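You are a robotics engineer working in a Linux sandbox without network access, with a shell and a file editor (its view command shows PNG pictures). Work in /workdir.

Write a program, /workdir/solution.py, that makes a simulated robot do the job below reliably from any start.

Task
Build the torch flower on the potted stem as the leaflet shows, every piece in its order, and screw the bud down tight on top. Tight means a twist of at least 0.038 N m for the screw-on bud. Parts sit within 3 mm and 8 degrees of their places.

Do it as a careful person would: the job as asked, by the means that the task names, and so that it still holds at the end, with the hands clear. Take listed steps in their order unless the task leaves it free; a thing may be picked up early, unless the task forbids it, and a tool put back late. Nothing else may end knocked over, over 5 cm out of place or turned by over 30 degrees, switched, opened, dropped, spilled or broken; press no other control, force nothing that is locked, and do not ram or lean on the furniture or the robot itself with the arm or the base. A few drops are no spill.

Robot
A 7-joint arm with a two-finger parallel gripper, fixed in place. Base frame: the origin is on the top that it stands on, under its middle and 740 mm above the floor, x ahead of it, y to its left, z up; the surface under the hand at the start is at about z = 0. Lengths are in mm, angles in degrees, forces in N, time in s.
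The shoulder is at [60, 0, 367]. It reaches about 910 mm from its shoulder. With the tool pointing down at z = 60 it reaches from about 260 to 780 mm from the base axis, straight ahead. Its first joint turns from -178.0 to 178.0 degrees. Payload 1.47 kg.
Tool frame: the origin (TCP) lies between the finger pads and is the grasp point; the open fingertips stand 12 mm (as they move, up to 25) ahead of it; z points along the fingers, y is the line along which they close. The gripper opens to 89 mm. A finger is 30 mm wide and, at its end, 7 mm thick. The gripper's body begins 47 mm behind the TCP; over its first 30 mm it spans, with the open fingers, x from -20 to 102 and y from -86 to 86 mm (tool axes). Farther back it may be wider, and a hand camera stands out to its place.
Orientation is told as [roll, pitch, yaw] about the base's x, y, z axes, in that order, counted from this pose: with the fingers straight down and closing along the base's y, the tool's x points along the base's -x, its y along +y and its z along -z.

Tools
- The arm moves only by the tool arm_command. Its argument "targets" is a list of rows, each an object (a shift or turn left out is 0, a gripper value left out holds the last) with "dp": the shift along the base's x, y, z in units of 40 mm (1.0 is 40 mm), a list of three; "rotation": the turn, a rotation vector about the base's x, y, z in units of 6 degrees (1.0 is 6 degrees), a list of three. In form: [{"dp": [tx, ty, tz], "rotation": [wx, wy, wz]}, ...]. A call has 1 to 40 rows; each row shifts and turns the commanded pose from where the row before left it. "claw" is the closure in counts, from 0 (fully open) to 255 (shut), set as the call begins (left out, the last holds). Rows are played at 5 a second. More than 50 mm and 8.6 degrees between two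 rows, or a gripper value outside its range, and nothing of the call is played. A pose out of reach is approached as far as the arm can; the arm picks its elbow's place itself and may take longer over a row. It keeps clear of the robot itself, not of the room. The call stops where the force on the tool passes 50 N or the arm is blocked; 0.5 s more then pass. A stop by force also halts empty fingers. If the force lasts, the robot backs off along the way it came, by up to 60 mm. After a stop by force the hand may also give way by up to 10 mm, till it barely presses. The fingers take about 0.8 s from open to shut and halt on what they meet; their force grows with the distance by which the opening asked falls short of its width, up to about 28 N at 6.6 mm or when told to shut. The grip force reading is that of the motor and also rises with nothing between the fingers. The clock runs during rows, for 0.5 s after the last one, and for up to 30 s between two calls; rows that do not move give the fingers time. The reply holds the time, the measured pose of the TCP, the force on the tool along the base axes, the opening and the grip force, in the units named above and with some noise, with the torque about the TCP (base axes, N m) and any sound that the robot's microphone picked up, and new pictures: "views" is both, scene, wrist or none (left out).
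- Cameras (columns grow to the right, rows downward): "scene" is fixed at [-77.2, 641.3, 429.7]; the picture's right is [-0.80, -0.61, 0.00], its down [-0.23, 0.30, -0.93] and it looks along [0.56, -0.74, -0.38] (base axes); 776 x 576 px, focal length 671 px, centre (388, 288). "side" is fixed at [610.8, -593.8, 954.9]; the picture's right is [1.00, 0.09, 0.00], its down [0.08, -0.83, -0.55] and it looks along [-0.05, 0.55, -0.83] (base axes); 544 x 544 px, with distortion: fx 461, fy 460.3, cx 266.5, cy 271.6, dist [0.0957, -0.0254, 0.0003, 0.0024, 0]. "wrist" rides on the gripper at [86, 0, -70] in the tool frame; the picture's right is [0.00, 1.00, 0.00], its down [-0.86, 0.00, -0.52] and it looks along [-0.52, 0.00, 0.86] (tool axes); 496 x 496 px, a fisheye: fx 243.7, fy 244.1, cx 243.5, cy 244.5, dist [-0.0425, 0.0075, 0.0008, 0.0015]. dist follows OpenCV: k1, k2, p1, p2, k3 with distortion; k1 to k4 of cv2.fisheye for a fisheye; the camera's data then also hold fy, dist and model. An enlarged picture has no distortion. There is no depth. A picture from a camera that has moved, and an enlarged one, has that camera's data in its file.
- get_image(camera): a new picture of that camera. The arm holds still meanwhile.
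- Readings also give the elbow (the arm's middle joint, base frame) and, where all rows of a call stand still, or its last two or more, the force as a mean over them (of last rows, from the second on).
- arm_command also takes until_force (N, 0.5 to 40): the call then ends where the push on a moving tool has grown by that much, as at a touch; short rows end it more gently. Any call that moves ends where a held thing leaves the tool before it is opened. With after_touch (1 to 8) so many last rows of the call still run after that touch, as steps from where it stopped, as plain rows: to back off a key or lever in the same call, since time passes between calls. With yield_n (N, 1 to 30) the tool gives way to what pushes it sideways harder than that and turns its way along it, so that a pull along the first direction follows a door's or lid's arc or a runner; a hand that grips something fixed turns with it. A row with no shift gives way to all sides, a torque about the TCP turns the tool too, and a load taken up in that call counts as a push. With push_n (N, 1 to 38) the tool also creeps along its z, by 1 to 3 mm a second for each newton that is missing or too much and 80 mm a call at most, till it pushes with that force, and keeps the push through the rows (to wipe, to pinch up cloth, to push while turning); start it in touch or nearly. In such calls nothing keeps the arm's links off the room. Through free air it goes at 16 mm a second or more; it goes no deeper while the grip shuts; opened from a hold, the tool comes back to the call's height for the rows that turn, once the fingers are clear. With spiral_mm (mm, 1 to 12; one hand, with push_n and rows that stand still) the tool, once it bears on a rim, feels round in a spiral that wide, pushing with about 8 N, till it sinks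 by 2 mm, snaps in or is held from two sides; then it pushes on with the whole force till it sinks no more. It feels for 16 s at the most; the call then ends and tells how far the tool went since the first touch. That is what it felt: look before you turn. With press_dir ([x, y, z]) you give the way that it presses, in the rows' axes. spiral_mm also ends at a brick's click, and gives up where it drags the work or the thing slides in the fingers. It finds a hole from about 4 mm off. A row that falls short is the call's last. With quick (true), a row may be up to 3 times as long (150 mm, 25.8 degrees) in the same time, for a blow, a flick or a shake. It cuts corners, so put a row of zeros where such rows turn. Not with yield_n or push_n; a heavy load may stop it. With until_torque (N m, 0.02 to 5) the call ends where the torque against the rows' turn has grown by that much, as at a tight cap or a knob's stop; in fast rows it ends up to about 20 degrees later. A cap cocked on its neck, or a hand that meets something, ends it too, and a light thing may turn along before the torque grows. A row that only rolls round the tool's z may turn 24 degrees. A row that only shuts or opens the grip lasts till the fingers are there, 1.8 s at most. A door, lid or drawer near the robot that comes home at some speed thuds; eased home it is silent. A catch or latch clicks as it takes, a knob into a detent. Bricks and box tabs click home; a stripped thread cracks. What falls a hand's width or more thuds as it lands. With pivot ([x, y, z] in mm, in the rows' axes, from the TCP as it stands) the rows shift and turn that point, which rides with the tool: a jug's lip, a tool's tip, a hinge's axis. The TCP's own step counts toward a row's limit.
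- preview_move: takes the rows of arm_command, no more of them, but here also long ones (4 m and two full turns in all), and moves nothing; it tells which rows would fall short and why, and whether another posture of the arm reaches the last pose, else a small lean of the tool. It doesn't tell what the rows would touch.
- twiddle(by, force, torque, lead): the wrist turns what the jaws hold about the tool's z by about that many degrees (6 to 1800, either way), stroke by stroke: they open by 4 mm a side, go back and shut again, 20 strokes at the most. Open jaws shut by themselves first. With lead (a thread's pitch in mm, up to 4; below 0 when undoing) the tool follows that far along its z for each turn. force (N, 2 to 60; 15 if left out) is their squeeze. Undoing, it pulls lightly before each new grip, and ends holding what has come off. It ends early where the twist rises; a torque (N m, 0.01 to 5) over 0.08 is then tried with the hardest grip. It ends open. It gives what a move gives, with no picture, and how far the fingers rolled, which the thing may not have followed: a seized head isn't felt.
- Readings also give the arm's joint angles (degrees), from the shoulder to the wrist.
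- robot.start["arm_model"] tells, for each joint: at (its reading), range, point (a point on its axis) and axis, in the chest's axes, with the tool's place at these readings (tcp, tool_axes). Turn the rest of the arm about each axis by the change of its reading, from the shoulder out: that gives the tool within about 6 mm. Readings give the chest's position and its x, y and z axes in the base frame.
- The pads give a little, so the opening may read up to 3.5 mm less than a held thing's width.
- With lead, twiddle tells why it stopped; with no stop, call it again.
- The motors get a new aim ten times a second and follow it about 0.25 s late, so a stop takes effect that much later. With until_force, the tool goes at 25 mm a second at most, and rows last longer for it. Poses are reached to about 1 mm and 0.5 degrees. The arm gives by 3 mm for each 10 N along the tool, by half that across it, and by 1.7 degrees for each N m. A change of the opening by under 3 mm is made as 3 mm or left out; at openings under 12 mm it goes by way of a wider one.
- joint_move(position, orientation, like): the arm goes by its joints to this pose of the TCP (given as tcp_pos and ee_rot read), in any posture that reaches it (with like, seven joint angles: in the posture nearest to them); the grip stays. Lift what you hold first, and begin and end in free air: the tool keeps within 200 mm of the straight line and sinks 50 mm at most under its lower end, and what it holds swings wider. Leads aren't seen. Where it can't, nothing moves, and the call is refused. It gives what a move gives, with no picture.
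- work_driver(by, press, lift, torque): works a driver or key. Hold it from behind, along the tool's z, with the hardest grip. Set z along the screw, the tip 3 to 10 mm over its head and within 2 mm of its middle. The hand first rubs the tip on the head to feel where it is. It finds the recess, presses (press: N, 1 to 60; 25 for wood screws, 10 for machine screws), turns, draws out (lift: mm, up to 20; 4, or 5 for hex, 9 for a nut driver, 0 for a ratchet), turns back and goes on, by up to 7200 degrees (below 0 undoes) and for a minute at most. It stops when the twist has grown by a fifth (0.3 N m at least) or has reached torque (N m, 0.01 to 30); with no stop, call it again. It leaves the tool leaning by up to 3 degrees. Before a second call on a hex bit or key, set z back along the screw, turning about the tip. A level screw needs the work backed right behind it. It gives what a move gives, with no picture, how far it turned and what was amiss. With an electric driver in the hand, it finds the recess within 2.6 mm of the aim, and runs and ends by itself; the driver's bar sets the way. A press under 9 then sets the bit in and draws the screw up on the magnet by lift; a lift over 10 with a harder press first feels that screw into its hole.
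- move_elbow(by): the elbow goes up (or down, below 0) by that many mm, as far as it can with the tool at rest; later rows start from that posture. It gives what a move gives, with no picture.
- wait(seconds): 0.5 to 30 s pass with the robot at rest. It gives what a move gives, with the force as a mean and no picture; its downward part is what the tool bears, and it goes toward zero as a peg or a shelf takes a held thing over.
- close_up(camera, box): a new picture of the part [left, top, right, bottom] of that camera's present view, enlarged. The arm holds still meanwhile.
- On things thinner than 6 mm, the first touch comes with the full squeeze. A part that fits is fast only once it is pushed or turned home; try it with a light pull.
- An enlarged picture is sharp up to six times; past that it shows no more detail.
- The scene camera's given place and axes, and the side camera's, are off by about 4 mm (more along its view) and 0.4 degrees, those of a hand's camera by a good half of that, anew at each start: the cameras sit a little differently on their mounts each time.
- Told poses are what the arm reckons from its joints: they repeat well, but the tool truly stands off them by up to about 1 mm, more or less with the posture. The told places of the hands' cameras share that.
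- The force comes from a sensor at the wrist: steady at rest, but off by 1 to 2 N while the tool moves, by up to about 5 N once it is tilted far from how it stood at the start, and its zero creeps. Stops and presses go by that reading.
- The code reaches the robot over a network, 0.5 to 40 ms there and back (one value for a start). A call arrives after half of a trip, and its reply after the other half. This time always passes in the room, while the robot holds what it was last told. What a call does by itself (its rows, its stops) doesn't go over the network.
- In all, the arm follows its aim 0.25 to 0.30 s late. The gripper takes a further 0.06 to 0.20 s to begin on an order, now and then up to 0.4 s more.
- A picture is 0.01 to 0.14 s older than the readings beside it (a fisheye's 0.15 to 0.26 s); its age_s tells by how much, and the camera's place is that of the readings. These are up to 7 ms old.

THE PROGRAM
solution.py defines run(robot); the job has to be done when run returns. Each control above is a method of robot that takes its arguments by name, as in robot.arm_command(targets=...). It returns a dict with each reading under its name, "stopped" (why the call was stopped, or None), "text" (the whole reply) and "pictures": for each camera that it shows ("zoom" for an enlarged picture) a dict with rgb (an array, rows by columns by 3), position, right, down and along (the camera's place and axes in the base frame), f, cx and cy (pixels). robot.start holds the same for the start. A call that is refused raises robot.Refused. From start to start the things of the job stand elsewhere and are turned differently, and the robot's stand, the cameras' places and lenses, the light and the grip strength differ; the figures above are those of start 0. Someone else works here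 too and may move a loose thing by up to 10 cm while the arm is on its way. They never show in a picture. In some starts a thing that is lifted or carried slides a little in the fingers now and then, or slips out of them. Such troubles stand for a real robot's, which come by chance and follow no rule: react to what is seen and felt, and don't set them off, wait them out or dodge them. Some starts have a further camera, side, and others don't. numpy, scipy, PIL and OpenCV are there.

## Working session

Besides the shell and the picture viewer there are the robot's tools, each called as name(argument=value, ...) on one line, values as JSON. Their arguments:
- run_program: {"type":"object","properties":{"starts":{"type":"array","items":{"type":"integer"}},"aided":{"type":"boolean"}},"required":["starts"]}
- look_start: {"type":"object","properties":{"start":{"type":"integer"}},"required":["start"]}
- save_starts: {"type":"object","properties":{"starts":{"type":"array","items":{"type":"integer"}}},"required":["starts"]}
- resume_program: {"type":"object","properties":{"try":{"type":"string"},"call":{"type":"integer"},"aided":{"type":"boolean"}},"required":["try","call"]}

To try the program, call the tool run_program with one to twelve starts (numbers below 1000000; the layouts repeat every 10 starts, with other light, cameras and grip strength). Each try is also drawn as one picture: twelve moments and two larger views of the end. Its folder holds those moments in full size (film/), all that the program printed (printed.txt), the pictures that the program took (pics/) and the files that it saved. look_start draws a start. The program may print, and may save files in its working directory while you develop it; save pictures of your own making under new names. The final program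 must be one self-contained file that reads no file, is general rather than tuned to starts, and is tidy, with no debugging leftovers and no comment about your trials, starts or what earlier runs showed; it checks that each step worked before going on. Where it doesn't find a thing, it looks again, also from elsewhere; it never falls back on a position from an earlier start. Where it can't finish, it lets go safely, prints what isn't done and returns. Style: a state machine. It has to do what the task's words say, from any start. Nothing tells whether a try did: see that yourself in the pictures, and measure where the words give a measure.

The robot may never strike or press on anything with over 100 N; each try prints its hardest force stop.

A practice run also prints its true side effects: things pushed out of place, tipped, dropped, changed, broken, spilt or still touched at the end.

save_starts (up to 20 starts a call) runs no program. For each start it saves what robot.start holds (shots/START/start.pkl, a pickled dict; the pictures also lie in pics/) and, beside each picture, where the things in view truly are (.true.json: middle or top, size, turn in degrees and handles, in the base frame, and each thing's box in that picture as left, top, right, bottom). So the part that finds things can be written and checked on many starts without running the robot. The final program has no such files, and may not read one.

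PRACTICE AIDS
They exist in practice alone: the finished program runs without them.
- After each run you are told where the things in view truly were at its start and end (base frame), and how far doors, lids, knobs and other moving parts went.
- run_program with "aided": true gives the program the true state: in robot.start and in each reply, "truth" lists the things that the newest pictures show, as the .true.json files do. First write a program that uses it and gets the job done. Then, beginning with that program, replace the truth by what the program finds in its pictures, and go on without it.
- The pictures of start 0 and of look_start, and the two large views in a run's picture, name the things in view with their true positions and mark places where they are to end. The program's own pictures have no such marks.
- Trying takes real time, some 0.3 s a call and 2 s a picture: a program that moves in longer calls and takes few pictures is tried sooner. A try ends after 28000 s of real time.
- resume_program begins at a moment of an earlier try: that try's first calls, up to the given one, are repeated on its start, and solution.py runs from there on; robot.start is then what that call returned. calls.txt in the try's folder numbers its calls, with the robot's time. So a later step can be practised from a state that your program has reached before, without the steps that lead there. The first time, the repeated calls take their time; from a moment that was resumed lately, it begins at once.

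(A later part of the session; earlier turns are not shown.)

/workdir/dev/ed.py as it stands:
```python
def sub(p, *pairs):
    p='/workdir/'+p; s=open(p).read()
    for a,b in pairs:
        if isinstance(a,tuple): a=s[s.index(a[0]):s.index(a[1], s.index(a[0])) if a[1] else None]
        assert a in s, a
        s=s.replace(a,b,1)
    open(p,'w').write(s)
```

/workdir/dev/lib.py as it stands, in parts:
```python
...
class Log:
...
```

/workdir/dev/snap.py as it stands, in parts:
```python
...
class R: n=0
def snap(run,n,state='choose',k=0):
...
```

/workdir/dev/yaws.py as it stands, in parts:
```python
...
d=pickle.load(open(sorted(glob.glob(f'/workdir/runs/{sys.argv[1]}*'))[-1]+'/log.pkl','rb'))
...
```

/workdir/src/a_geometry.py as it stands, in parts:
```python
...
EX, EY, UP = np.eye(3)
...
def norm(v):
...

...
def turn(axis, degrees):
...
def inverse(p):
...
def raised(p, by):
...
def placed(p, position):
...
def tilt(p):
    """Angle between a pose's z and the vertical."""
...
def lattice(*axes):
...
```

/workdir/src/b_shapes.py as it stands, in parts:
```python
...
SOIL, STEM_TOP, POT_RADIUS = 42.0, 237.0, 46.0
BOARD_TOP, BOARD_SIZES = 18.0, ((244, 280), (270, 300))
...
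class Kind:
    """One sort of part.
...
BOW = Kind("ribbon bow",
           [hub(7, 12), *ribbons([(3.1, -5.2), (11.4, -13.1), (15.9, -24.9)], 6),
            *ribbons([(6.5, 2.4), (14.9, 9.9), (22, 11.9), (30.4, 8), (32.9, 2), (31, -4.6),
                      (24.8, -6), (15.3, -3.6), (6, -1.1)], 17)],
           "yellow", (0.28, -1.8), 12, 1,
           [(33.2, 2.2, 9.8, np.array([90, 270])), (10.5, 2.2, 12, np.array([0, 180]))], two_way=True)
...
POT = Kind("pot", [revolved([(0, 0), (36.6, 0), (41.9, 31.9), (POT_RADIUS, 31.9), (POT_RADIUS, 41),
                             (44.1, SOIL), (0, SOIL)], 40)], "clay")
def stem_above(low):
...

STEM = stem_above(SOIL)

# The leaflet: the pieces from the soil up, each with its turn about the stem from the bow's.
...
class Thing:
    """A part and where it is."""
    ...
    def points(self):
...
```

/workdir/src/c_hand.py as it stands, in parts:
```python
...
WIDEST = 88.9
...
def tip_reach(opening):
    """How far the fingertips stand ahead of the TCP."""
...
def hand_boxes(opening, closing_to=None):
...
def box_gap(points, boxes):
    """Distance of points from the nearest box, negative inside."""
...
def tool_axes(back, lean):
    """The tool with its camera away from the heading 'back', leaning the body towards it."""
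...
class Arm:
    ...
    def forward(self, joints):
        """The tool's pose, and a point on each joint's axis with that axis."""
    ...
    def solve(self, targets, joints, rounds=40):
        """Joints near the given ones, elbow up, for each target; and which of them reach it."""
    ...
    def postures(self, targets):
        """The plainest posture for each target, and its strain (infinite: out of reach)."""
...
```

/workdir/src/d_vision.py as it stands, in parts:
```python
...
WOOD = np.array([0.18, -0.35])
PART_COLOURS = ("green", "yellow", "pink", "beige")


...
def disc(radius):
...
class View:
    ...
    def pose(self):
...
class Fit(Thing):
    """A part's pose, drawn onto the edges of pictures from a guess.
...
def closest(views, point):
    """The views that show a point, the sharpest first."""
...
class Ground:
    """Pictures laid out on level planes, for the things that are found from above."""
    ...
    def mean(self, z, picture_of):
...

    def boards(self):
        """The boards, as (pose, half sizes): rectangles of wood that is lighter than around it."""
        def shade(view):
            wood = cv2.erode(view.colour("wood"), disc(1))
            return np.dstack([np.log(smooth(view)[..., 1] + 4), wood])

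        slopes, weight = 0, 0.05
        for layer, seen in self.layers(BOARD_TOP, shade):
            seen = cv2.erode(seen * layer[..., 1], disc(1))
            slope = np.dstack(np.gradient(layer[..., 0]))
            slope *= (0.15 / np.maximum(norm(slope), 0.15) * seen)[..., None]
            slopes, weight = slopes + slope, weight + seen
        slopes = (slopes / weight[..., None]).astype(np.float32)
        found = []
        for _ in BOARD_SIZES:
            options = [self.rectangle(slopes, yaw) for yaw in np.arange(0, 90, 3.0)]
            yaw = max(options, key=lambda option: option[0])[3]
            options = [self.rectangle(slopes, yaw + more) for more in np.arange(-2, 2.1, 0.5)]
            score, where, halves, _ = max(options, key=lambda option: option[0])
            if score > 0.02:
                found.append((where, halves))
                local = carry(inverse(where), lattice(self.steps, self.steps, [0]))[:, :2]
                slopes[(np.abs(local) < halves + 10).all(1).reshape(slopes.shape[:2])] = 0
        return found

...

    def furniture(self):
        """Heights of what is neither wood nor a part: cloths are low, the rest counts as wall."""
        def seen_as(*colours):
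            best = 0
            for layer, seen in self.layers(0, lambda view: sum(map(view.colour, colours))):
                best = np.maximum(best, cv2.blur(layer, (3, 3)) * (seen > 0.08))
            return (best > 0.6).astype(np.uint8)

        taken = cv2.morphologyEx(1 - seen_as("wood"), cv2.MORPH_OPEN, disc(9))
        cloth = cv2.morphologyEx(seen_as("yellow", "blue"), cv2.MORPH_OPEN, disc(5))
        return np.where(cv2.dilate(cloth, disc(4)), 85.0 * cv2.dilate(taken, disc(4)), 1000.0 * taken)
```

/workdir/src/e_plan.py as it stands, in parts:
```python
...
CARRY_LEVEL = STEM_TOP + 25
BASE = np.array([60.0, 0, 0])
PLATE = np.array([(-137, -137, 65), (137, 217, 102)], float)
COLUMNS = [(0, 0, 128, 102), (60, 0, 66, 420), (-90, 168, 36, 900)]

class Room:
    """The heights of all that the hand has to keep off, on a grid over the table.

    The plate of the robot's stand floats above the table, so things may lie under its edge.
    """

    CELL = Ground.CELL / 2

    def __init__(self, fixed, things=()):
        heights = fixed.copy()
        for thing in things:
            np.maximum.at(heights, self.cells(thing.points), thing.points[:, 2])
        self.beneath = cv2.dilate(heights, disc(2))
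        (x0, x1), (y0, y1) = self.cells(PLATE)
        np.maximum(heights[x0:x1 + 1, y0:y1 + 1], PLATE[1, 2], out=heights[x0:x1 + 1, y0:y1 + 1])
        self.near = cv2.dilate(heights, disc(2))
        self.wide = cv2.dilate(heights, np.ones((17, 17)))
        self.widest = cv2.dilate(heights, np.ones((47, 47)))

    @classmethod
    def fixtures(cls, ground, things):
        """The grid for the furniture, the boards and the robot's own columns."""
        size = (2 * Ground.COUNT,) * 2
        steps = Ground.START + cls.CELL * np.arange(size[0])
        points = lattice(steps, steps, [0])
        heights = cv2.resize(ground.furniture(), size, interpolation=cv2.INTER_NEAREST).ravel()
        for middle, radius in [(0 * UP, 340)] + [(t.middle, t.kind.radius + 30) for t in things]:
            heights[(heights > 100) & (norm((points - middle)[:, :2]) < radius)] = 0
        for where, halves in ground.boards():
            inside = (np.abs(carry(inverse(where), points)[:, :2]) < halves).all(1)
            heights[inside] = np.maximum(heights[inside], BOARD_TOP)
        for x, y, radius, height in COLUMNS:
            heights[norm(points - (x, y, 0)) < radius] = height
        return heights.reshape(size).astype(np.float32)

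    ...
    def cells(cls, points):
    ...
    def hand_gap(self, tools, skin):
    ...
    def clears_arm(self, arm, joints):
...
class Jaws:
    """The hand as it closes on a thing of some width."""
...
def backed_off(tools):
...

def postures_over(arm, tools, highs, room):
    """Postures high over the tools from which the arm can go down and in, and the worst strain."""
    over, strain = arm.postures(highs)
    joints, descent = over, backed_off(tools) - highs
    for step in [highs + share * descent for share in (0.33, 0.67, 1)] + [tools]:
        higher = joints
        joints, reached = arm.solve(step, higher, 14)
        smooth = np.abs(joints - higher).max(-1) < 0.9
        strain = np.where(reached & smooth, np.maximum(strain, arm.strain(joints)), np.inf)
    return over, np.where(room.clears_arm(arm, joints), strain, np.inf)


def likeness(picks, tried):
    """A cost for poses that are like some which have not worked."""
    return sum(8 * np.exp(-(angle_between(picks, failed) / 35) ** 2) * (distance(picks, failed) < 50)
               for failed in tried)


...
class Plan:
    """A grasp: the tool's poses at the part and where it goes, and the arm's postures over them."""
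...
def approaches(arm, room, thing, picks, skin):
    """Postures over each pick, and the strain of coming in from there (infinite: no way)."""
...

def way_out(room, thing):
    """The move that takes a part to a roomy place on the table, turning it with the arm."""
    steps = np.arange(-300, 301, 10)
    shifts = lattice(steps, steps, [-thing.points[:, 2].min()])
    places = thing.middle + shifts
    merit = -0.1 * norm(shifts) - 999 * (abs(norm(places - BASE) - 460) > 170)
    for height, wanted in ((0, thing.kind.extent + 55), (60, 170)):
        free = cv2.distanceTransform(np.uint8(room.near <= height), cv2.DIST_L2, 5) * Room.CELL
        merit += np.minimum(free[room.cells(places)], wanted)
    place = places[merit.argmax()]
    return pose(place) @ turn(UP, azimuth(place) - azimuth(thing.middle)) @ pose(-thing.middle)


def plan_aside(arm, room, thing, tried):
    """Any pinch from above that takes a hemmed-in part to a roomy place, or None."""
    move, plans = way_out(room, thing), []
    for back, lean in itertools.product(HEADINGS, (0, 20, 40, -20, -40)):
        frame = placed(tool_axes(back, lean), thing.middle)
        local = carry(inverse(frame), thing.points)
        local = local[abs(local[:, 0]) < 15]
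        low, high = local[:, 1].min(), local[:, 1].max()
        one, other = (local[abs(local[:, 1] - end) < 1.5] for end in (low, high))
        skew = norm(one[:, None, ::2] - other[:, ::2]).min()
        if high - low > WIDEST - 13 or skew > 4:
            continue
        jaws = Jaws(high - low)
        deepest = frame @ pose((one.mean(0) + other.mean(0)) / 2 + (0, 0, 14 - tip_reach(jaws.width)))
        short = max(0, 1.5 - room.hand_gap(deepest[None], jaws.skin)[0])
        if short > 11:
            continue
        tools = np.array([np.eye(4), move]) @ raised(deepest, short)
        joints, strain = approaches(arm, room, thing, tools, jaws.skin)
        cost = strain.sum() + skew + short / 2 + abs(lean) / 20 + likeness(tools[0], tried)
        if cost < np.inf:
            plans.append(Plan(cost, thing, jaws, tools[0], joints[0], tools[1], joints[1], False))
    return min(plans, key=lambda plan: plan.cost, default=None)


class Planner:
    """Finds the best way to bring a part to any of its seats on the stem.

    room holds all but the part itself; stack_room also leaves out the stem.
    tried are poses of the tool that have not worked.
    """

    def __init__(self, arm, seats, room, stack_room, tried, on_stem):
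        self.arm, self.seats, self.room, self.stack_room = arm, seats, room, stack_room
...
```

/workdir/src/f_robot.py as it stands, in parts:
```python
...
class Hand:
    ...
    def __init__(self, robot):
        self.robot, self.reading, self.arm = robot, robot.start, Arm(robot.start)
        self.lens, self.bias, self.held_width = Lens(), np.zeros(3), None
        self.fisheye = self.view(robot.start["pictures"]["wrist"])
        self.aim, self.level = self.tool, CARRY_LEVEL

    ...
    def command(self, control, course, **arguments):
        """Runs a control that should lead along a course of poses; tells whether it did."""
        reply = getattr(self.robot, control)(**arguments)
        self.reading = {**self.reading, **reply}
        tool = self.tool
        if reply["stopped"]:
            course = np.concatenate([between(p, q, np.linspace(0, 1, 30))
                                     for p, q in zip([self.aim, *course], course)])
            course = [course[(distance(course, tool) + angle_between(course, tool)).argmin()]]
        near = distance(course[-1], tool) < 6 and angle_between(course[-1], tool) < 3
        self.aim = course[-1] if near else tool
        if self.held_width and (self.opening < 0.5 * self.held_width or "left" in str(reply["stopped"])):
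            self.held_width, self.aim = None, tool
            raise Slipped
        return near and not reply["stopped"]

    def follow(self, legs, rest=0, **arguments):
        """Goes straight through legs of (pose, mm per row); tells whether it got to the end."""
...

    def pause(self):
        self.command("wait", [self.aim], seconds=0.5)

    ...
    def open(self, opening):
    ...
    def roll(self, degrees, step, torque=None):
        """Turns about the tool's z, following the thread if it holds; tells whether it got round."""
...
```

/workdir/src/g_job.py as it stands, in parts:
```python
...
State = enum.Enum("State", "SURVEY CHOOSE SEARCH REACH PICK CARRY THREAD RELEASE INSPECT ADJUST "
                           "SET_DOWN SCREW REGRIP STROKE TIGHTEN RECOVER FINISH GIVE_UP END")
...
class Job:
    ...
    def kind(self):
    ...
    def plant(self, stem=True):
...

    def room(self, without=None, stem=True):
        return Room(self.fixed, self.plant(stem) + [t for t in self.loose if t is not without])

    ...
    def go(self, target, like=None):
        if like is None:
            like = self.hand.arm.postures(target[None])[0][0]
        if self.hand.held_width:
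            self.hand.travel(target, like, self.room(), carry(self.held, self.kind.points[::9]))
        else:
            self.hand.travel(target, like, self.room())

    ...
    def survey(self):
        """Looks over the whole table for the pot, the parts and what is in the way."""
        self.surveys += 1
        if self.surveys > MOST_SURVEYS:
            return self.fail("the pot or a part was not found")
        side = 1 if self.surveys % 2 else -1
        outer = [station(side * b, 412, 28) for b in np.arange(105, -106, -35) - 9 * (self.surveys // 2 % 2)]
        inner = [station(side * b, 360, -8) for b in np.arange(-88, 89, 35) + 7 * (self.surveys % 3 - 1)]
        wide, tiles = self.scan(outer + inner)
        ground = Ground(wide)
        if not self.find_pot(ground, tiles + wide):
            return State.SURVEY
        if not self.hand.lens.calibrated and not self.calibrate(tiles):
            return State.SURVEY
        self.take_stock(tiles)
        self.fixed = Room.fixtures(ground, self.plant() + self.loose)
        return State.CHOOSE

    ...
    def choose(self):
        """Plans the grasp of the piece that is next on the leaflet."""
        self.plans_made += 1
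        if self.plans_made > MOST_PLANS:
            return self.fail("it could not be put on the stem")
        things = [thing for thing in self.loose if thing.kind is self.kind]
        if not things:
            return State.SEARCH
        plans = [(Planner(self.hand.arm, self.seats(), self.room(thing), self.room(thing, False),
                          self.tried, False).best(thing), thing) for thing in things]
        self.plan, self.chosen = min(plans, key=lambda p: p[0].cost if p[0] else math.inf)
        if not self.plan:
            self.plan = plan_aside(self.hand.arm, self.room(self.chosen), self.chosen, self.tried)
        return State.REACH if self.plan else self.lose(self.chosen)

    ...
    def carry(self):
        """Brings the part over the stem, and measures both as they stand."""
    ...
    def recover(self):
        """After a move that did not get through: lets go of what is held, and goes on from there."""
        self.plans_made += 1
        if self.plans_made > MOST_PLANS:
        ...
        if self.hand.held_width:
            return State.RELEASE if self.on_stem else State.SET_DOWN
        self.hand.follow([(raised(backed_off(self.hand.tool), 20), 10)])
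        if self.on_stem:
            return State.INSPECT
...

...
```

View /workdir/v/a.png

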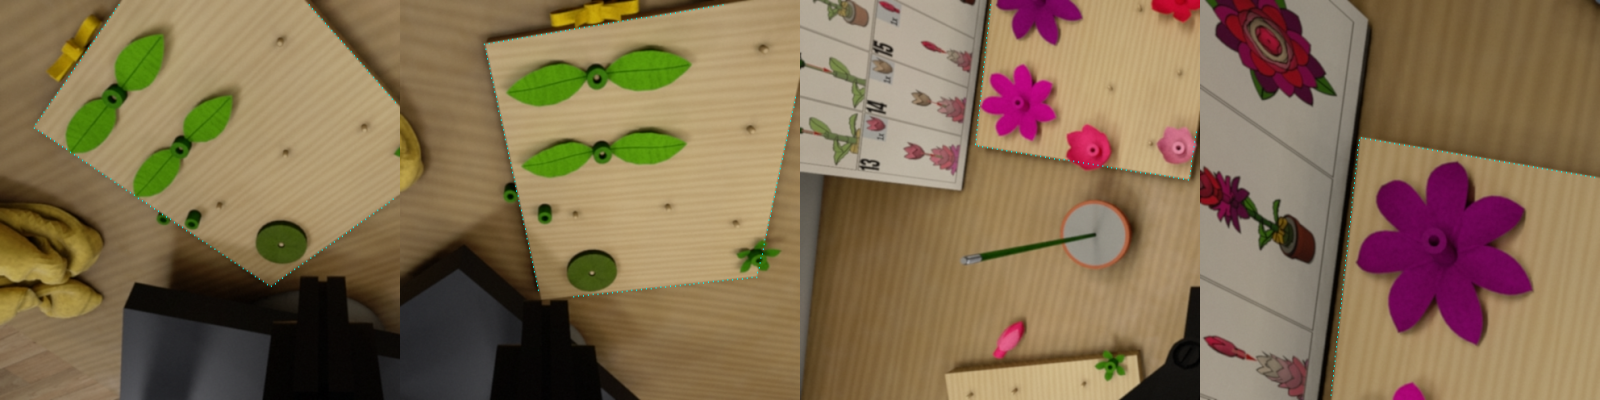

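```bash
cd /workdir && python - <<'E'
exec(open('dev/ed.py').read())
sub('src/b_shapes.py',
('STEM = stem_above(SOIL)\n','''def board_top(halves):
    corners = np.array([(1, 1), (-1, 1), (-1, -1), (1, -1)]) * halves
    rim = np.linspace(corners, np.roll(corners, -1, 0), 20, endpoint=False, axis=1).reshape(-1, 2)
    rings = [np.c_[(1 - abs(s)) * rim, np.full(len(rim), BOARD_TOP + s / 20)] for s in np.linspace(1, -1, 15)]
    return Kind("board", [np.array(rings)], "wood")


STEM = stem_above(SOIL)
'''))
sub('src/d_vision.py',
('''    def boards(self):''','''    def boards(self, close_views):'''),
('''                found.append((where, halves))
''','''                views = closest(close_views + self.views, where[:3, 3])[:8]
                fit = Fit(board_top(halves), where, views, 5, (0.01, 0.01, 1.5, 4, 4, 0.01))
                found.append((fit.pose, halves))
'''))
sub('src/e_plan.py',
(('    The plate of the robot','    @classmethod\n    def fixtures'),'''    The plate of the robot's stand floats above the table, so things may lie under its edge.
    A snug room leaves next to no margin round the boards.
    """

    CELL = Ground.CELL / 2

    def __init__(self, fixed, things=(), snug=False):
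        heights = np.maximum(fixed, cv2.dilate(np.minimum(fixed, BOARD_TOP), disc(not snug)))
        for thing in things:
            np.maximum.at(heights, self.cells(thing.points), thing.points[:, 2])
        self.beneath = cv2.dilate(heights, disc(2))
        (x0, x1), (y0, y1) = self.cells(PLATE)
        np.maximum(heights[x0:x1 + 1, y0:y1 + 1], PLATE[1, 2], out=heights[x0:x1 + 1, y0:y1 + 1])
        self.near = cv2.dilate(heights, disc(2))
        self.wide = cv2.dilate(heights, np.ones((17, 17)))
        self.widest = np.maximum(cv2.dilate(heights, np.ones((47, 47))),
                                 cv2.dilate(fixed * (fixed >= WALL), np.ones((75, 75))))

'''),
('def fixtures(cls, ground, things):','def fixtures(cls, furniture, boards, things):'),
('ground.furniture()','furniture'),
('in ground.boards():','in boards:'),
('< halves).all(1)','< halves - 3).all(1)'),
(('def postures_over','def likeness'),'''def postures_over(arm, tools, highs, room):
    """Postures high over the tools from which the arm can go down and in, and the worst strain."""
    over, strain = arm.postures(highs)
    joints, descent = over, backed_off(tools) - highs
    for step in [highs + share * descent for share in (0.33, 0.67, 1)] + [tools]:
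        higher = joints
        joints, reached = arm.solve(step, higher, 14)
        fine = reached & (np.abs(joints - higher).max(-1) < 0.9) & room.clears_arm(arm, joints)
        strain = np.where(fine, np.maximum(strain, arm.strain(joints)), np.inf)
    return over, np.where(room.clears_arm(arm, over), strain, np.inf)


'''),
(('def plan_aside','class Planner'),'''def pinches(room, thing):
    """Ways to pinch a part across its middle, however it lies: (cost, jaws, the tool's pose)."""
    spots = lattice((0, -5, 5, -9, 9, -11.5, 11.5, -13, 13), [0], (14, 9, 5, 3, 1.5))
    depths = np.minimum(15 - abs(spots[:, 0]), spots[:, 2])
    for back, lean in itertools.product(np.arange(0, 360, 5), (0, 12, 25, 40, 55, -12, -25, -40)):
        frame = placed(tool_axes(back, lean), thing.middle)
        local = carry(inverse(frame), thing.points)
        band = local[abs(local[:, 0]) < 15]
        low, high = band[:, 1].min(), band[:, 1].max()
        one, other = (band[abs(band[:, 1] - end) < 1] for end in (low, high))
        skew = norm(one[:, None, ::2] - other[:, ::2]).min()
        if high - low > WIDEST - 13 or skew > 4:
            continue
        jaws = Jaws(high - low)
        offsets = (one.mean(0) + other.mean(0)) / 2 + spots - (0, 0, tip_reach(jaws.width))
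        free = np.flatnonzero(room.hand_gap(frame @ pose(offsets), jaws.skin) > 0.6)
        for i in free[np.argsort(-depths[free])][:6]:
            if box_gap(local[::3] - offsets[i], hand_boxes(jaws.width + 2)).min() > 0:
                yield skew + 15 / depths[i] + abs(lean) / 25, jaws, frame @ pose(offsets[i])
                break


def plan_aside(arm, room, thing, tried):
    """The best pinch that takes a hemmed-in part to a roomy place, or None."""
    options = [(cost + likeness(pick, tried), jaws, pick) for cost, jaws, pick in pinches(room, thing)]
    move, best = way_out(room, thing), None
    for cost, jaws, pick in sorted(options, key=lambda option: option[0]):
        if best and cost + 1 > best.cost:
            break
        joints, strain = approaches(arm, room, thing, np.array([pick, move @ pick]), jaws.skin)
        if cost + strain.sum() < (best.cost if best else np.inf):
            best = Plan(cost + strain.sum(), thing, jaws, pick, joints[0], move @ pick, joints[1], False)
    return best


'''),
('COLUMNS = [','WALL = 1000.0\nCOLUMNS = ['))
s=open('src/e_plan.py').read(); s=s.replace('WALL = 1000.0\n',''); open('src/e_plan.py','w').write(s)
sub('src/d_vision.py',('1000.0 * taken','WALL * taken'),('PART_COLOURS = ("green", "yellow", "pink", "beige")\n','CLOTH, WALL = 85.0, 1000.0  # the heights given to what is neither wood nor a part\n'),('85.0 * cv2.dilate','CLOTH * cv2.dilate'))
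sub('src/f_robot.py',
('''        reply = getattr(self.robot, control)(**arguments)
''','''        reply = getattr(self.robot, control)(**arguments)
        self.came_from = self.joints
'''),
('self.aim, self.level = self.tool, CARRY_LEVEL','self.aim, self.level, self.came_from = self.tool, CARRY_LEVEL, self.joints'),
('    def pause(self):','''    def retreat(self):
        """Goes back a part of the way that the last move came."""
        course = self.arm.forward(np.linspace(self.joints, self.came_from, 9)[1:4])[0]
        self.follow([(tool, 15) for tool in course])

    def pause(self):'''))
sub('src/g_job.py',
('''    def room(self, without=None, stem=True):
        return Room(self.fixed, self.plant(stem) + [t for t in self.loose if t is not without])''','''    def room(self, without=None, stem=True, snug=False):
        return Room(self.fixed, self.plant(stem) + [t for t in self.loose if t is not without], snug)'''),
('Room.fixtures(ground, self.plant()','Room.fixtures(ground.furniture(), ground.boards(tiles), self.plant()'),
('''        if not self.plan:
            self.plan = plan_aside(self.hand.arm, self.room(self.chosen), self.chosen, self.tried)
''','''        for snug in (False, True):
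            self.plan = self.plan or plan_aside(self.hand.arm, self.room(self.chosen, snug=snug),
                                                self.chosen, self.tried)
'''),
('''        self.hand.follow([(raised(backed_off(self.hand.tool), 20), 10)])
''',''),
('''        if self.hand.held_width:
            return State.RELEASE if''','''        self.hand.retreat()
        if self.hand.held_width:
            return State.RELEASE if'''))
E
grep -n PART_COLOURS src/*.py
cat >> dev/snap.py <<'E'
def refix(job,run):
    L=Log(run); V=[]
    for i in range(1,L.n):
        if L.d['views'][i]['state']!='survey': break
        V.append(L[i])
    g=Ground([v for v in V if v.fisheye is not None]); job.state_name='survey'
    job.fixed=Room.fixtures(g.furniture(),g.boards([v for v in V if v.fisheye is None][:-6]),job.plant()+job.loose)
E
cat > dev/t34.py <<'E'
exec(open('/workdir/dev/snap.py').read())
for a in sys.argv[1:]:
    r,ns=a.split(':'); fixed=None
    for n in ns.split(','):
        job=snap(r,n); job.plan=None
        if fixed is None: refix(job,r); fixed=job.fixed
        job.fixed=fixed; t0=time.time(); s=job.choose(); print(r,s,f'{time.time()-t0:.0f}s', job.plan and round(180-tilt(job.plan.pick)))
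E
python dev/t34.py 029_start66:13,3 029_start67:5,1 026_start40:13; python dev/yaws.py 029_start65 inspect | cut -c1-100 | head -12; python dev/lg.py 029_start65 'CHOOSE 5' 'REACH 5'; grep found runs/029_start65/log.txt | head -14 | grep sleeve
```

```text
CHOOSE 13 screw-on bud real 7s
  ASIDE 6.749492256635057 28.452843955547877 [259.7, -244.2, 27.4] [94.3, -303.2, 28.8]
029_start66 State.REACH 5s 0
CHOOSE 3 stem sleeve real 12s
  plan cost 5.9 lean 62 wtilt 62 contact 9.8 drop 0 brush 0.0 width 13.7 pick [447.7, -249.2, 27.2]
029_start66 State.REACH 4s 62
CHOOSE 5 stem sleeve real 22s
  plan cost 14.7 lean -15 wtilt 15 contact 3.6 drop 52 brush 0.0 width 13.7 pick [172.6, 208.5, 37.2]
029_start67 State.REACH 1s 15
CHOOSE 1 ribbon bow real 25s
  plan cost 10.4 lean 90 wtilt 1 contact 3.1 drop 0 brush 0.0 width 66.4 pick [338.9, 300.8, 22.9]
029_start67 State.REACH 1s 1
CHOOSE 13 screw-on bud real 32s
  ASIDE 6.523321856154829 57.27609048671985 [448.5, 25.3, 27.5] [301.4, -183.1, 29.4]
026_start40 State.REACH 2s 12
102 insp weig118:21 ribb57:155
108 insp weig118:21 ribb57:155 leaf71:157
120 insp weig118:21 ribb57:155 leaf71:156 leaf101:-114
187 insp weig118:21 ribb57:155 leaf71:162 leaf101:-111 caly129:-45
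191 insp weig118:21 ribb57:155 leaf71:161 leaf101:-112 caly129:-54
208 insp weig118:21 ribb57:155 leaf71:161 leaf101:-112 caly129:-62 larg142:-74
214 insp weig118:21 ribb57:155 leaf71:161 leaf101:-112 caly128:-62 larg142:-74 medi157:157
227 insp weig118:21 ribb57:155 leaf71:161 leaf101:-112 caly128:-61 larg142:-73 medi157:159 smal176:-
233 insp weig118:21 ribb57:155 leaf71:161 leaf101:-112 caly128:-61 larg142:-73 medi157:159 smal176:-
239 insp weig118:21 ribb57:155 leaf71:161 leaf101:-112 caly128:-61 larg142:-73 medi157:159 smal176:-
245 insp weig118:20 ribb57:155 leaf71:161 leaf101:-112 caly128:-62 larg142:-74 medi157:159 smal176:-
256 insp weig118:20 ribb57:155 leaf71:161 leaf101:-112 caly128:-62 larg142:-74 medi157:159 smal176:-

CHOOSE 5 stem sleeve |SEARCH
  found stem sleeve 0.88 [274.1,323.7,7.1] err[-0.9,-1.3,-0.9] tilt 0.4/0  0.4s
CHOOSE 5 stem sleeve
  plan cost 11.2 lean 10 wtilt 10 contact 3.8 drop 58 brush 0.0 width 13.7 pick [285.0,323.5,31.0]
  found stem sleeve 0.98 [-25.8, 420.2, 7.6] err[-0.8, -0.8, -0.4] tilt 0.1/0  1.0s
  found stem sleeve 0.86 [274.0, 323.9, 7.8] err[-1.0, -1.1, -0.2] tilt 0.2/0  2.1s
```

```bash
cd /workdir && cat > dev/t41.py <<'E'
# random resting poses: usage seed count run:n,n ...
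exec(open('/workdir/dev/snap.py').read())
from scipy.spatial import ConvexHull
LOG=open('/dev/null','w'); rng=np.random.default_rng(int(sys.argv[1])); 
def stable(kind):
    P=kind.points; com=P.mean(0)*[0,1,1] if kind is BOW else np.array([0,0,P[:,2].mean()*0.8 if kind.folds else P[:,2].mean()]); H=ConvexHull(P); out=[]
    for s,eq in zip(H.simplices,H.equations):
        n=eq[:3]; q=com-(com@n+eq[3])*n; a,b,c=P[s]; w=np.linalg.lstsq(np.c_[b-a,c-a],q-a,rcond=None)[0]
        if w.min()>-0.05 and w.sum()<1.05: out.append((round(np.degrees(np.arccos(np.clip(-n[2],-1,1)))/25),n))
    G={}
    for k,n in out: G.setdefault(k,[]).append(n)
    return G
for a in sys.argv[3:]:
    r,ns=a.split(':'); fixed=None
    for n in ns.split(','):
        job=snap(r,n)
        if fixed is None: refix(job,r); fixed=job.fixed
        job.fixed=fixed; kind=job.kind; old=[t for t in job.loose if t.kind is kind]; job.loose=[t for t in job.loose if t.kind is not kind]; room=job.room(); G=stable(kind); res={}
        low=Room(fixed,[Thing(POT,job.pot)]+job.loose,True)
        for k in range(int(sys.argv[2])):
            key=sorted(G)[k%len(G)]; nrm=G[key][rng.integers(len(G[key]))]
            while True:
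                Rm=turn(UP,rng.uniform(0,360))@pose(axes=Rotation.align_vectors([-UP],[nrm])[0].as_matrix())
                p=job.pot[:3,3]+rng.uniform()**2*(old[0].middle-job.pot[:3,3])+rng.normal(0,70,3); p[2]=0
                T=pose(p)@Rm@pose(-kind.middle); pts=carry(T,kind.points); h=low.beneath[Room.cells(pts)]
                if h.max()==h.min() and h.max() in(0,18): break
            T=raised(T,h.max()-pts[:,2].min()); t=Thing(kind,T); job.loose.append(t); job.plan=None; job.plans_made=0; job.tried=[]; job.choose(); job.loose=[u for u in job.loose if u is not t]
            d=norm((t.middle-job.pot[:3,3])[:2])
            res.setdefault(round(tilt(T),-1),[]).append(f"NONE@{d:.0f}" if not job.plan else f"{job.plan.cost:.0f}" if job.plan.to_stem else f"a@{d:.0f}")
        print(r[-2:],n,kind.name[:12],' | '.join(f"t{k:.0f}: "+' '.join(v) for k,v in sorted(res.items())),flush=True)
E
export OMP_NUM_THREADS=1 OPENBLAS_NUM_THREADS=1; (timeout 570 python dev/t41.py 1 9 028_start61:0,1,2,3,6,7,9 > /tmp/o1 2>&1 &  timeout 570 python dev/t41.py 2 9 029_start66:4,5,8,10,11,12,13 > /tmp/o2 2>&1; wait); cat /tmp/o1 /tmp/o2 | cut -c1-220
```

```text
61 0 moss disc t0: 13 12 10 | t90: 6 5 6 | t180: 10 12 11
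61 1 ribbon bow t0: 9 11 10 | t90: 5 14 5 | t180: 9 8 20
61 2 leaf pair t0: 11 9 9 | t50: 13 14 16 | t180: NONE@77 a@118 NONE@70
61 3 stem sleeve t0: 6 8 6 | t90: 5 6 NONE@68 | t180: 9 7 7
61 6 calyx t0: 14 14 16 16 15 | t180: a@84 a@91 a@84 a@318
61 7 large whorl t0: 7 7 8 9 7 | t180: NONE@120 NONE@127 NONE@109 NONE@153
61 9 small whorl t0: 10 8 a@97 10 9 | t180: NONE@111 NONE@96 NONE@125 NONE@158
66 4 leaf pair t0: 6 7 11 | t60: 14 15 15 | t180: a@219 NONE@74 a@171
66 5 stem sleeve t0: 4 5 4 | t90: a@84 6 6 | t180: 5 NONE@64 5
66 8 medium whorl t0: 8 7 9 7 8 | t180: NONE@134 NONE@118 NONE@121 NONE@128
66 10 wide petal c t0: 3 3 3 | t30: 6 5 19 | t180: a@128 a@329 a@122
66 11 medium petal t0: 5 7 5 | t40: 21 5 12 | t180: a@144 a@77 a@188
66 12 narrow petal t0: 4 4 15 | t50: 4 4 4 | t180: a@79 a@422 a@249
66 13 screw-on bud t0: 3 NONE@77 3 3 3 | t90: 9 9 8 8
```

```bash
cd /workdir && python - <<'E'
exec(open('dev/ed.py').read())
sub('src/e_plan.py',
(('def way_out','class Planner'),'''def roomy_place(room, thing):
    """A place on the table, not far from a part, with room all round it."""
    steps = np.arange(-300, 301, 10)
    shifts = lattice(steps, steps, [0])
    places = thing.middle * (1, 1, 0) + shifts
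    merit = -0.1 * norm(shifts) - 999 * (abs(norm(places - BASE) - 460) > 150)
    for height, wanted in ((0, thing.kind.extent + 55), (60, 190)):
        free = cv2.distanceTransform(np.uint8(room.near <= height), cv2.DIST_L2, 5) * Room.CELL
        merit += np.minimum(free[room.cells(places)], wanted)
    return places[merit.argmax()]


def pinch_spots(thing):
    """Where level jaws bear evenly on a part, across its middle or an end: (cost, back, place, width)."""
    for back in np.arange(0, 360, 5):
        frame = placed(tool_axes(back, 0), thing.middle)
        local = carry(inverse(frame), thing.points)
        for x in (0, local[:, 0].min())[:1 + (thing.kind.extent > 40)]:
            band = local[abs(local[:, 0] - x) < 15]
            low, high = band[:, 1].min(), band[:, 1].max()
            one, other = (band[abs(band[:, 1] - end) < 1] for end in (low, high))
            skew = norm(one[:, None, ::2] - other[:, ::2]).min()
            if 12 < high - low < WIDEST - 13 and skew < 4:
                place = carry(frame, (one.mean(0) + other.mean(0))[None] / 2)[0]
                yield skew + abs(x) / 10, back, place, high - low


def pinches(room, thing, leans):
    """Ways to pinch a part however it lies: (cost, jaws, lean, the tool's pose)."""
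    on_pad = lattice((0, -5, 5, -9, 9, -11.5, 11.5, -13, 13), [0], (14, 9, 5, 3, 1.5))
    depths = np.minimum(15 - abs(on_pad[:, 0]), on_pad[:, 2])
    for cost, back, place, width in pinch_spots(thing):
        jaws = Jaws(width)
        boxes = hand_boxes(jaws.opening, width + 2)
        for lean in leans:
            tools = placed(tool_axes(back, lean), place) @ pose(on_pad - (0, 0, tip_reach(width)))
            free = np.flatnonzero(room.hand_gap(tools, jaws.skin) > 0.6)
            for i in free[np.argsort(-depths[free])]:
                if box_gap(carry(inverse(tools[i]), thing.points[::4]), boxes).min() > 0:
                    yield cost + 15 / depths[i] + abs(lean) / 40, jaws, lean, tools[i]
                    break


def plan_aside(arm, room, thing, tried):
    """The best pinch that takes a part to a roomy place, and rights it if it is upside down."""
    upside_down = tilt(thing.pose) > 115 and not thing.kind.two_way
    leans = (60, 52, 44) if upside_down else (0, 12, 25, 40, 55, -12, -25, -40)
    options = [(cost + likeness(pick, tried), jaws, lean, pick)
               for cost, jaws, lean, pick in pinches(room, thing, leans)]
    place, best, yaws = roomy_place(room, thing), None, np.arange(-135, 181, 45)
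    for cost, jaws, lean, pick in sorted(options, key=lambda option: option[0]):
        if best and cost + 2 > best.cost:
            break
        rolled = turn(pick[:3, 1], (lean - 55 - 2 * lean) * upside_down) @ pose(-thing.middle)
        lowest = min(carry(rolled, thing.points)[:, 2].min(), carry(rolled @ pick, jaws.skin)[:, 2].min() - 1)
        homes = pose(place - lowest * UP) @ turn(UP, yaws) @ rolled @ pick
        joints, strain = approaches(arm, room, thing, np.concatenate([pick[None], homes]), jaws.skin)
        costs = cost + strain[0] + strain[1:] + abs(yaws) / 90 + upside_down * tilt(rolled @ thing.pose) / 8
        i = costs.argmin()
        if costs[i] < (best.cost if best else np.inf):
            best = Plan(costs[i], thing, jaws, pick, joints[0], homes[i], joints[1 + i], False)
    return best


'''.replace('(lean - 55 - 2 * lean)','-(lean + 55)')))
E
export OMP_NUM_THREADS=1 OPENBLAS_NUM_THREADS=1; sed -i 's/else f"a@{d:.0f}")/else f"a@{d:.0f}>{tilt(job.plan.home@inverse(job.plan.pick)@T):.0f}")/; s/key=sorted(G)\[k%len(G)\]/key=sorted(G)[k%len(G) if not os.environ.get("UP") else -1]/' dev/t41.py; time (UP=1 timeout 570 python dev/t41.py 1 4 028_start61:2,6,7,9 > /tmp/o1 2>&1 & UP=1  timeout 570 python dev/t41.py 2 4 029_start66:4,8,10,11,12 > /tmp/o2 2>&1; wait); cat /tmp/o1 /tmp/o2 | cut -c1-220; python dev/t34.py 029_start66:13 026_start40:13
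```

```text
61 2 leaf pair t180: NONE@87 NONE@127 NONE@85 a@241>65
61 6 calyx t180: a@100>81 a@83>81 a@105>65 a@103>65
61 7 large whorl t180: a@126>73 a@142>65 a@104>65 a@136>65
61 9 small whorl t180: NONE@109 a@234>73 a@143>65 a@180>73
66 4 leaf pair t180: a@174>65 NONE@253 a@219>65 a@454>65
66 8 medium whorl t180: a@116>65 a@131>65 a@135>65 a@97>81
66 10 wide petal c t180: a@154>81 a@135>65 a@318>65 a@133>81
66 11 medium petal t180: NONE@112 NONE@81 a@83>65 a@181>65
66 12 narrow petal t180: a@412>65 a@99>65 a@305>65 a@232>65
CHOOSE 13 screw-on bud real 7s
  ASIDE 4.50366409204981 28.452843955547877 [259.7, -244.2, 27.4] [79.7, -344.2, 28.8]
029_start66 State.REACH 4s 0
CHOOSE 13 screw-on bud real 17s
  ASIDE 5.4753245043945356 57.276090486719966 [453.0, 20.9, 26.5] [310.7, -248.7, 28.4]
026_start40 State.REACH 1s 25
real	1m1.231s
user	1m34.598s
sys	0m0.773s
```

```bash
cd /workdir && ls && wc -l src/*.py && cat dev/mk.sh && cat dev/dbg.py
```

```text
dev
log.txt
pics
runs
shots
solution.py
src
start0
v
   112 src/a_geometry.py
   207 src/b_shapes.py
   144 src/c_hand.py
   562 src/d_vision.py
   334 src/e_plan.py
   203 src/f_robot.py
   541 src/g_job.py
  2103 total
#!/bin/bash
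cat /workdir/src/[a-z]_*.py "$@" > /workdir/solution.py


# ======================= development logging =======================
import resource, pickle, time, traceback, io, zlib, base64
np.set_printoptions(precision=1, suppress=True, linewidth=200)
LOG = open('log.txt', 'w'); FITS = []; VIEWS = []; TRUTH = {}; J = [None]
def say(*a):
    print(*a, file=LOG, flush=True)
def f1(x): return np.round(np.asarray(x, float), 1).tolist()
class Spy:
    def __init__(s, robot): s.r = robot; s.start = robot.start; s.Refused = robot.Refused; s.n = 0
    def __getattr__(s, name):
        def call(**k):
            short = {a: (len(b) if a == 'targets' else f1(b) if isinstance(b, list) else b) for a, b in k.items() if a not in ('orientation', 'camera', 'box')}
            try: r = getattr(s.r, name)(**k)
            except s.Refused as e:
                say('   !REFUSED', name, short, e); raise
            s.n += 1
            if r.get('truth'): TRUTH['now'] = r['truth']
            if name not in ('get_image', 'close_up'):
                extra = [l for l in r['text'].split('\n') if l and not l.startswith(('time', 'tcp_pos', 'ee_rot', 'force', 'torque', 'grip_w', 'grasp_f', 'joint a', 'elbow', 'chest', 'joints allow', 'mean force', 'force stops so', 'stops so'))]
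                say(f"   c{s.n} {r['time']:.0f}s {name[:5]}", short, r['tcp_pos'], 'F', r['force'], 'T', r['torque'][2], 'w', r['grip_width'], np.round(r['joint angles']).astype(int).tolist(), *(['!', r['stopped']] if r['stopped'] else []), *extra)
            return r
        return call
_view = Hand.view
def view(self, picture):
    v = _view(self, picture); v.id = len(VIEWS); v.truth = TRUTH.get('now')
    VIEWS.append(dict(pic={**picture, 'rgb': cv2.imencode('.png', picture['rgb'])[1]}, tool=v.tool, opening=v.opening, truth=v.truth, state=J[0] and J[0].state_name))
    return v
Hand.view = view
def true_err(t, truth):
    c = [u for u in truth or [] if u['name'] == t.kind.name or (t.kind.name in ('stem', 'pot') and 'pot' in u['name'])]
    if not c: return ''
    u = min(c, key=lambda u: norm(u['centre'] - t.middle)); e = t.middle - u['centre']
    if t.kind.name in ('stem', 'pot'): return f"err{f1(e[:2])}"
    ti = tilt(t.pose); y = heading(t.pose)
    return f"err{f1(e)} tilt {ti:.1f}/{u['tilt']} " + (f"yawerr {wrap(y - u['yaw'], 360 / t.kind.folds):.1f}" if t.kind.folds and ti < 20 else '')
_fit = Fit.__init__
def fit(self, kind, guess, views, reach, spread=(15, 15, 15, 10, 10, 10), others=(), frame=np.eye(4)):
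    _fit(self, kind, guess, views, reach, spread, others, frame)
    st = J[0].state_name
    FITS.append(dict(state=st, n=len(J[0].stack), kind=kind.name, guess=guess, pose=self.pose, views=[v.id for v in views], match=self.match, reach=reach, spread=spread, frame=frame, others=[(o.kind.name, o.pose) for o in others]))
    if st not in ('survey', 'search') or kind.name in ('pot', 'stem'):
        say(f'  fit#{len(FITS) - 1} {kind.name} {self.match:.2f} moved {f1(self.middle - Thing(kind, guess).middle)} {angle_between(guess, self.pose):.1f}deg', true_err(self, views[-1].truth))
Fit.__init__ = fit
_find = find_part
def find_part(kind, views, others, around=None, enough=0.6):
    t0 = time.time(); f = _find(kind, views, others, around, enough)
    truth = sum([v.truth or [] for v in views], [])
    say('  found', kind.name, *((f'{f.match:.2f}', f1(f.middle), true_err(f, truth)) if f else ('NONE',)), f'{time.time() - t0:.1f}s')
    return f
SEQ = []; SNAPS = []
ALLKINDS = {k.name: k for k in [*(k for k, _ in LEAFLET), POT, STEM]}
def freeze(job):
    class P(pickle.Pickler):
        def persistent_id(s, o):
            if isinstance(o, Kind): return ('kind', o.name)
            if isinstance(o, Spy): return ('robot',)
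            if isinstance(o, State): return ('state', o.name)
            if isinstance(o, Grasps): return next(('grasps', k.name, i) for k in (job.plan.thing.kind,) for i, g in enumerate(grasps_of(k)) if g is o)
        def reducer_override(s, o):
            if isinstance(o, type) and o.__module__ == Job.__module__: return (eval, (f'__import__("builtins").CLS["{o.__name__}"]',))
            return NotImplemented
    h = job.hand; keep = h.reading, h.fisheye.rgb, h.fisheye.maps
    h.reading = {k: v for k, v in h.reading.items() if k not in ('pictures', 'truth')}; h.fisheye.rgb = None; h.fisheye.maps = {}
    b = io.BytesIO(); P(b).dump(job); h.reading, h.fisheye.rgb, h.fisheye.maps = keep
    return zlib.compress(b.getvalue(), 1)
def thaw(data, robot):
    import builtins; builtins.CLS = globals()
    class U(pickle.Unpickler):
        def persistent_load(s, p): return robot if p[0] == 'robot' else ALLKINDS[p[1]] if p[0] == 'kind' else State[p[1]] if p[0] == 'state' else grasps_of(ALLKINDS[p[1]])[min(p[2], len(ALLKINDS[p[1]].grips) - 1)]
    return U(io.BytesIO(zlib.decompress(data))).load()
def wrap_state(name):
    inner = getattr(Job, name)
    def outer(self):
        if len(self.stack) >= globals().get('STOP_AT', 99): return State.END
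        self.state_name = name; say(f'{name.upper()} {len(self.stack)} {self.kind.name if len(self.stack) < 14 else ""} real {time.time() - T0:.0f}s'); SEQ.append((len(self.stack), name))
        if name in ('choose', 'adjust', 'screw', 'search', 'thread', 'carry', 'survey'): SNAPS.append((self.hand.robot.n, name, len(self.stack), freeze(self)))
        try: r = inner(self)
        except Exception as e:
            say('  !EXC', repr(e)); SEQ.append((len(self.stack), type(e).__name__.upper())); raise
        if name == 'choose' and self.plan and not self.plan.to_stem: say('  ASIDE', self.plan.cost, self.plan.jaws.width, f1(self.plan.pick[:3, 3]), f1(self.plan.home[:3, 3]))
        elif name in ('choose', 'adjust') and self.plan and r is not State.SEARCH and self.plan.to_stem:
            p = self.plan; i = np.argmin(np.abs(p.jaws.poses - inverse(p.thing.pose) @ p.pick).sum((1, 2)))
            say(f'  plan cost {p.cost:.1f} lean {p.jaws.leans[i]} wtilt {180 - tilt(p.pick):.0f} contact {p.jaws.contact[i]:.1f} drop {max(0, STEM_TOP - self.level - p.jaws.stem_room[i]):.0f} brush {p.jaws.brushes[i]:.1f} width {p.jaws.width} pick {f1(p.pick[:3, 3])}')
        if name in ('stroke', 'tighten', 'regrip'):
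            T = {u['name']: u for u in TRUTH.get('now', [])}; b, p = T.get('screw-on bud'), T.get('weighted stem pot')
            say(f'  turned {self.turned:.0f} zero {self.unloaded:.3f} z {self.on_stem.pose[2, 3]:.1f}', *(['pot', f1(p['centre'][:2]), p['yaw'], 'rel', (b['yaw'] - p['yaw']) % 360] if b and p and name == 'regrip' else []))
        if name == 'survey': say('  lens', f1(self.hand.lens.seat[:3, 3]), self.hand.lens.cast.round(2).tolist(), 'pot', self.pot is not None and f1(self.pot[:2, 3]))
        return r
    setattr(Job, name, outer)
for s in State:
    if s.name != 'END': wrap_state(s.name.lower())
Job.state_name = 'start'
def run(robot):
    global T0
    T0 = time.time(); first = State.SURVEY
    if 'RESUME' in globals():
        spy = Spy(robot); spy.n = RESUME[0]; job = J[0] = thaw(base64.b64decode(RESUME[2]), spy); first = State[RESUME[1].upper()]
        for k, v in globals().get('DEFAULTS', {}).items(): job.__dict__.setdefault(k, v)
    else: job = J[0] = Job(Spy(robot))
    try:
        first = globals().get('prepare', lambda job: None)(job) or first
        job.run(first)
    except Exception:
        traceback.print_exc(); say(traceback.format_exc())
    usual = ['choose', 'reach', 'pick', 'carry', 'thread', 'release', 'inspect']
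    print('; '.join(f"{n}:" + ' '.join(q) for n in range(15) for q in [[s for k, s in SEQ if k == n]] if q and q != usual))
    say('RSS', resource.getrusage(0).ru_maxrss // 1024, 'cpu', round(time.process_time()), 'real', round(time.time() - T0))
    say('STACK', [(t.kind.name, round(float(wrap(heading(t.pose) - job.facing - y, 360 / t.kind.folds)), 1)) for t, (_, y) in zip(job.stack, LEAFLET) if t.kind.folds])
    pickle.dump(SNAPS, open('snaps.pkl', 'wb'))
    pickle.dump(dict(views=VIEWS, fits=FITS, seat=job.hand.lens.seat, cast=job.hand.lens.cast, pot=job.pot, facing=job.facing, fixed=cv2.imencode('.png', job.fixed.astype(np.uint16))[1],
                     loose=[(t.kind.name, t.pose) for t in job.loose], stack=[(t.kind.name, t.pose) for t in job.stack], arm={k: robot.start.get(k) for k in ('arm_model', 'chest position')}), open('log.pkl', 'wb'))
```

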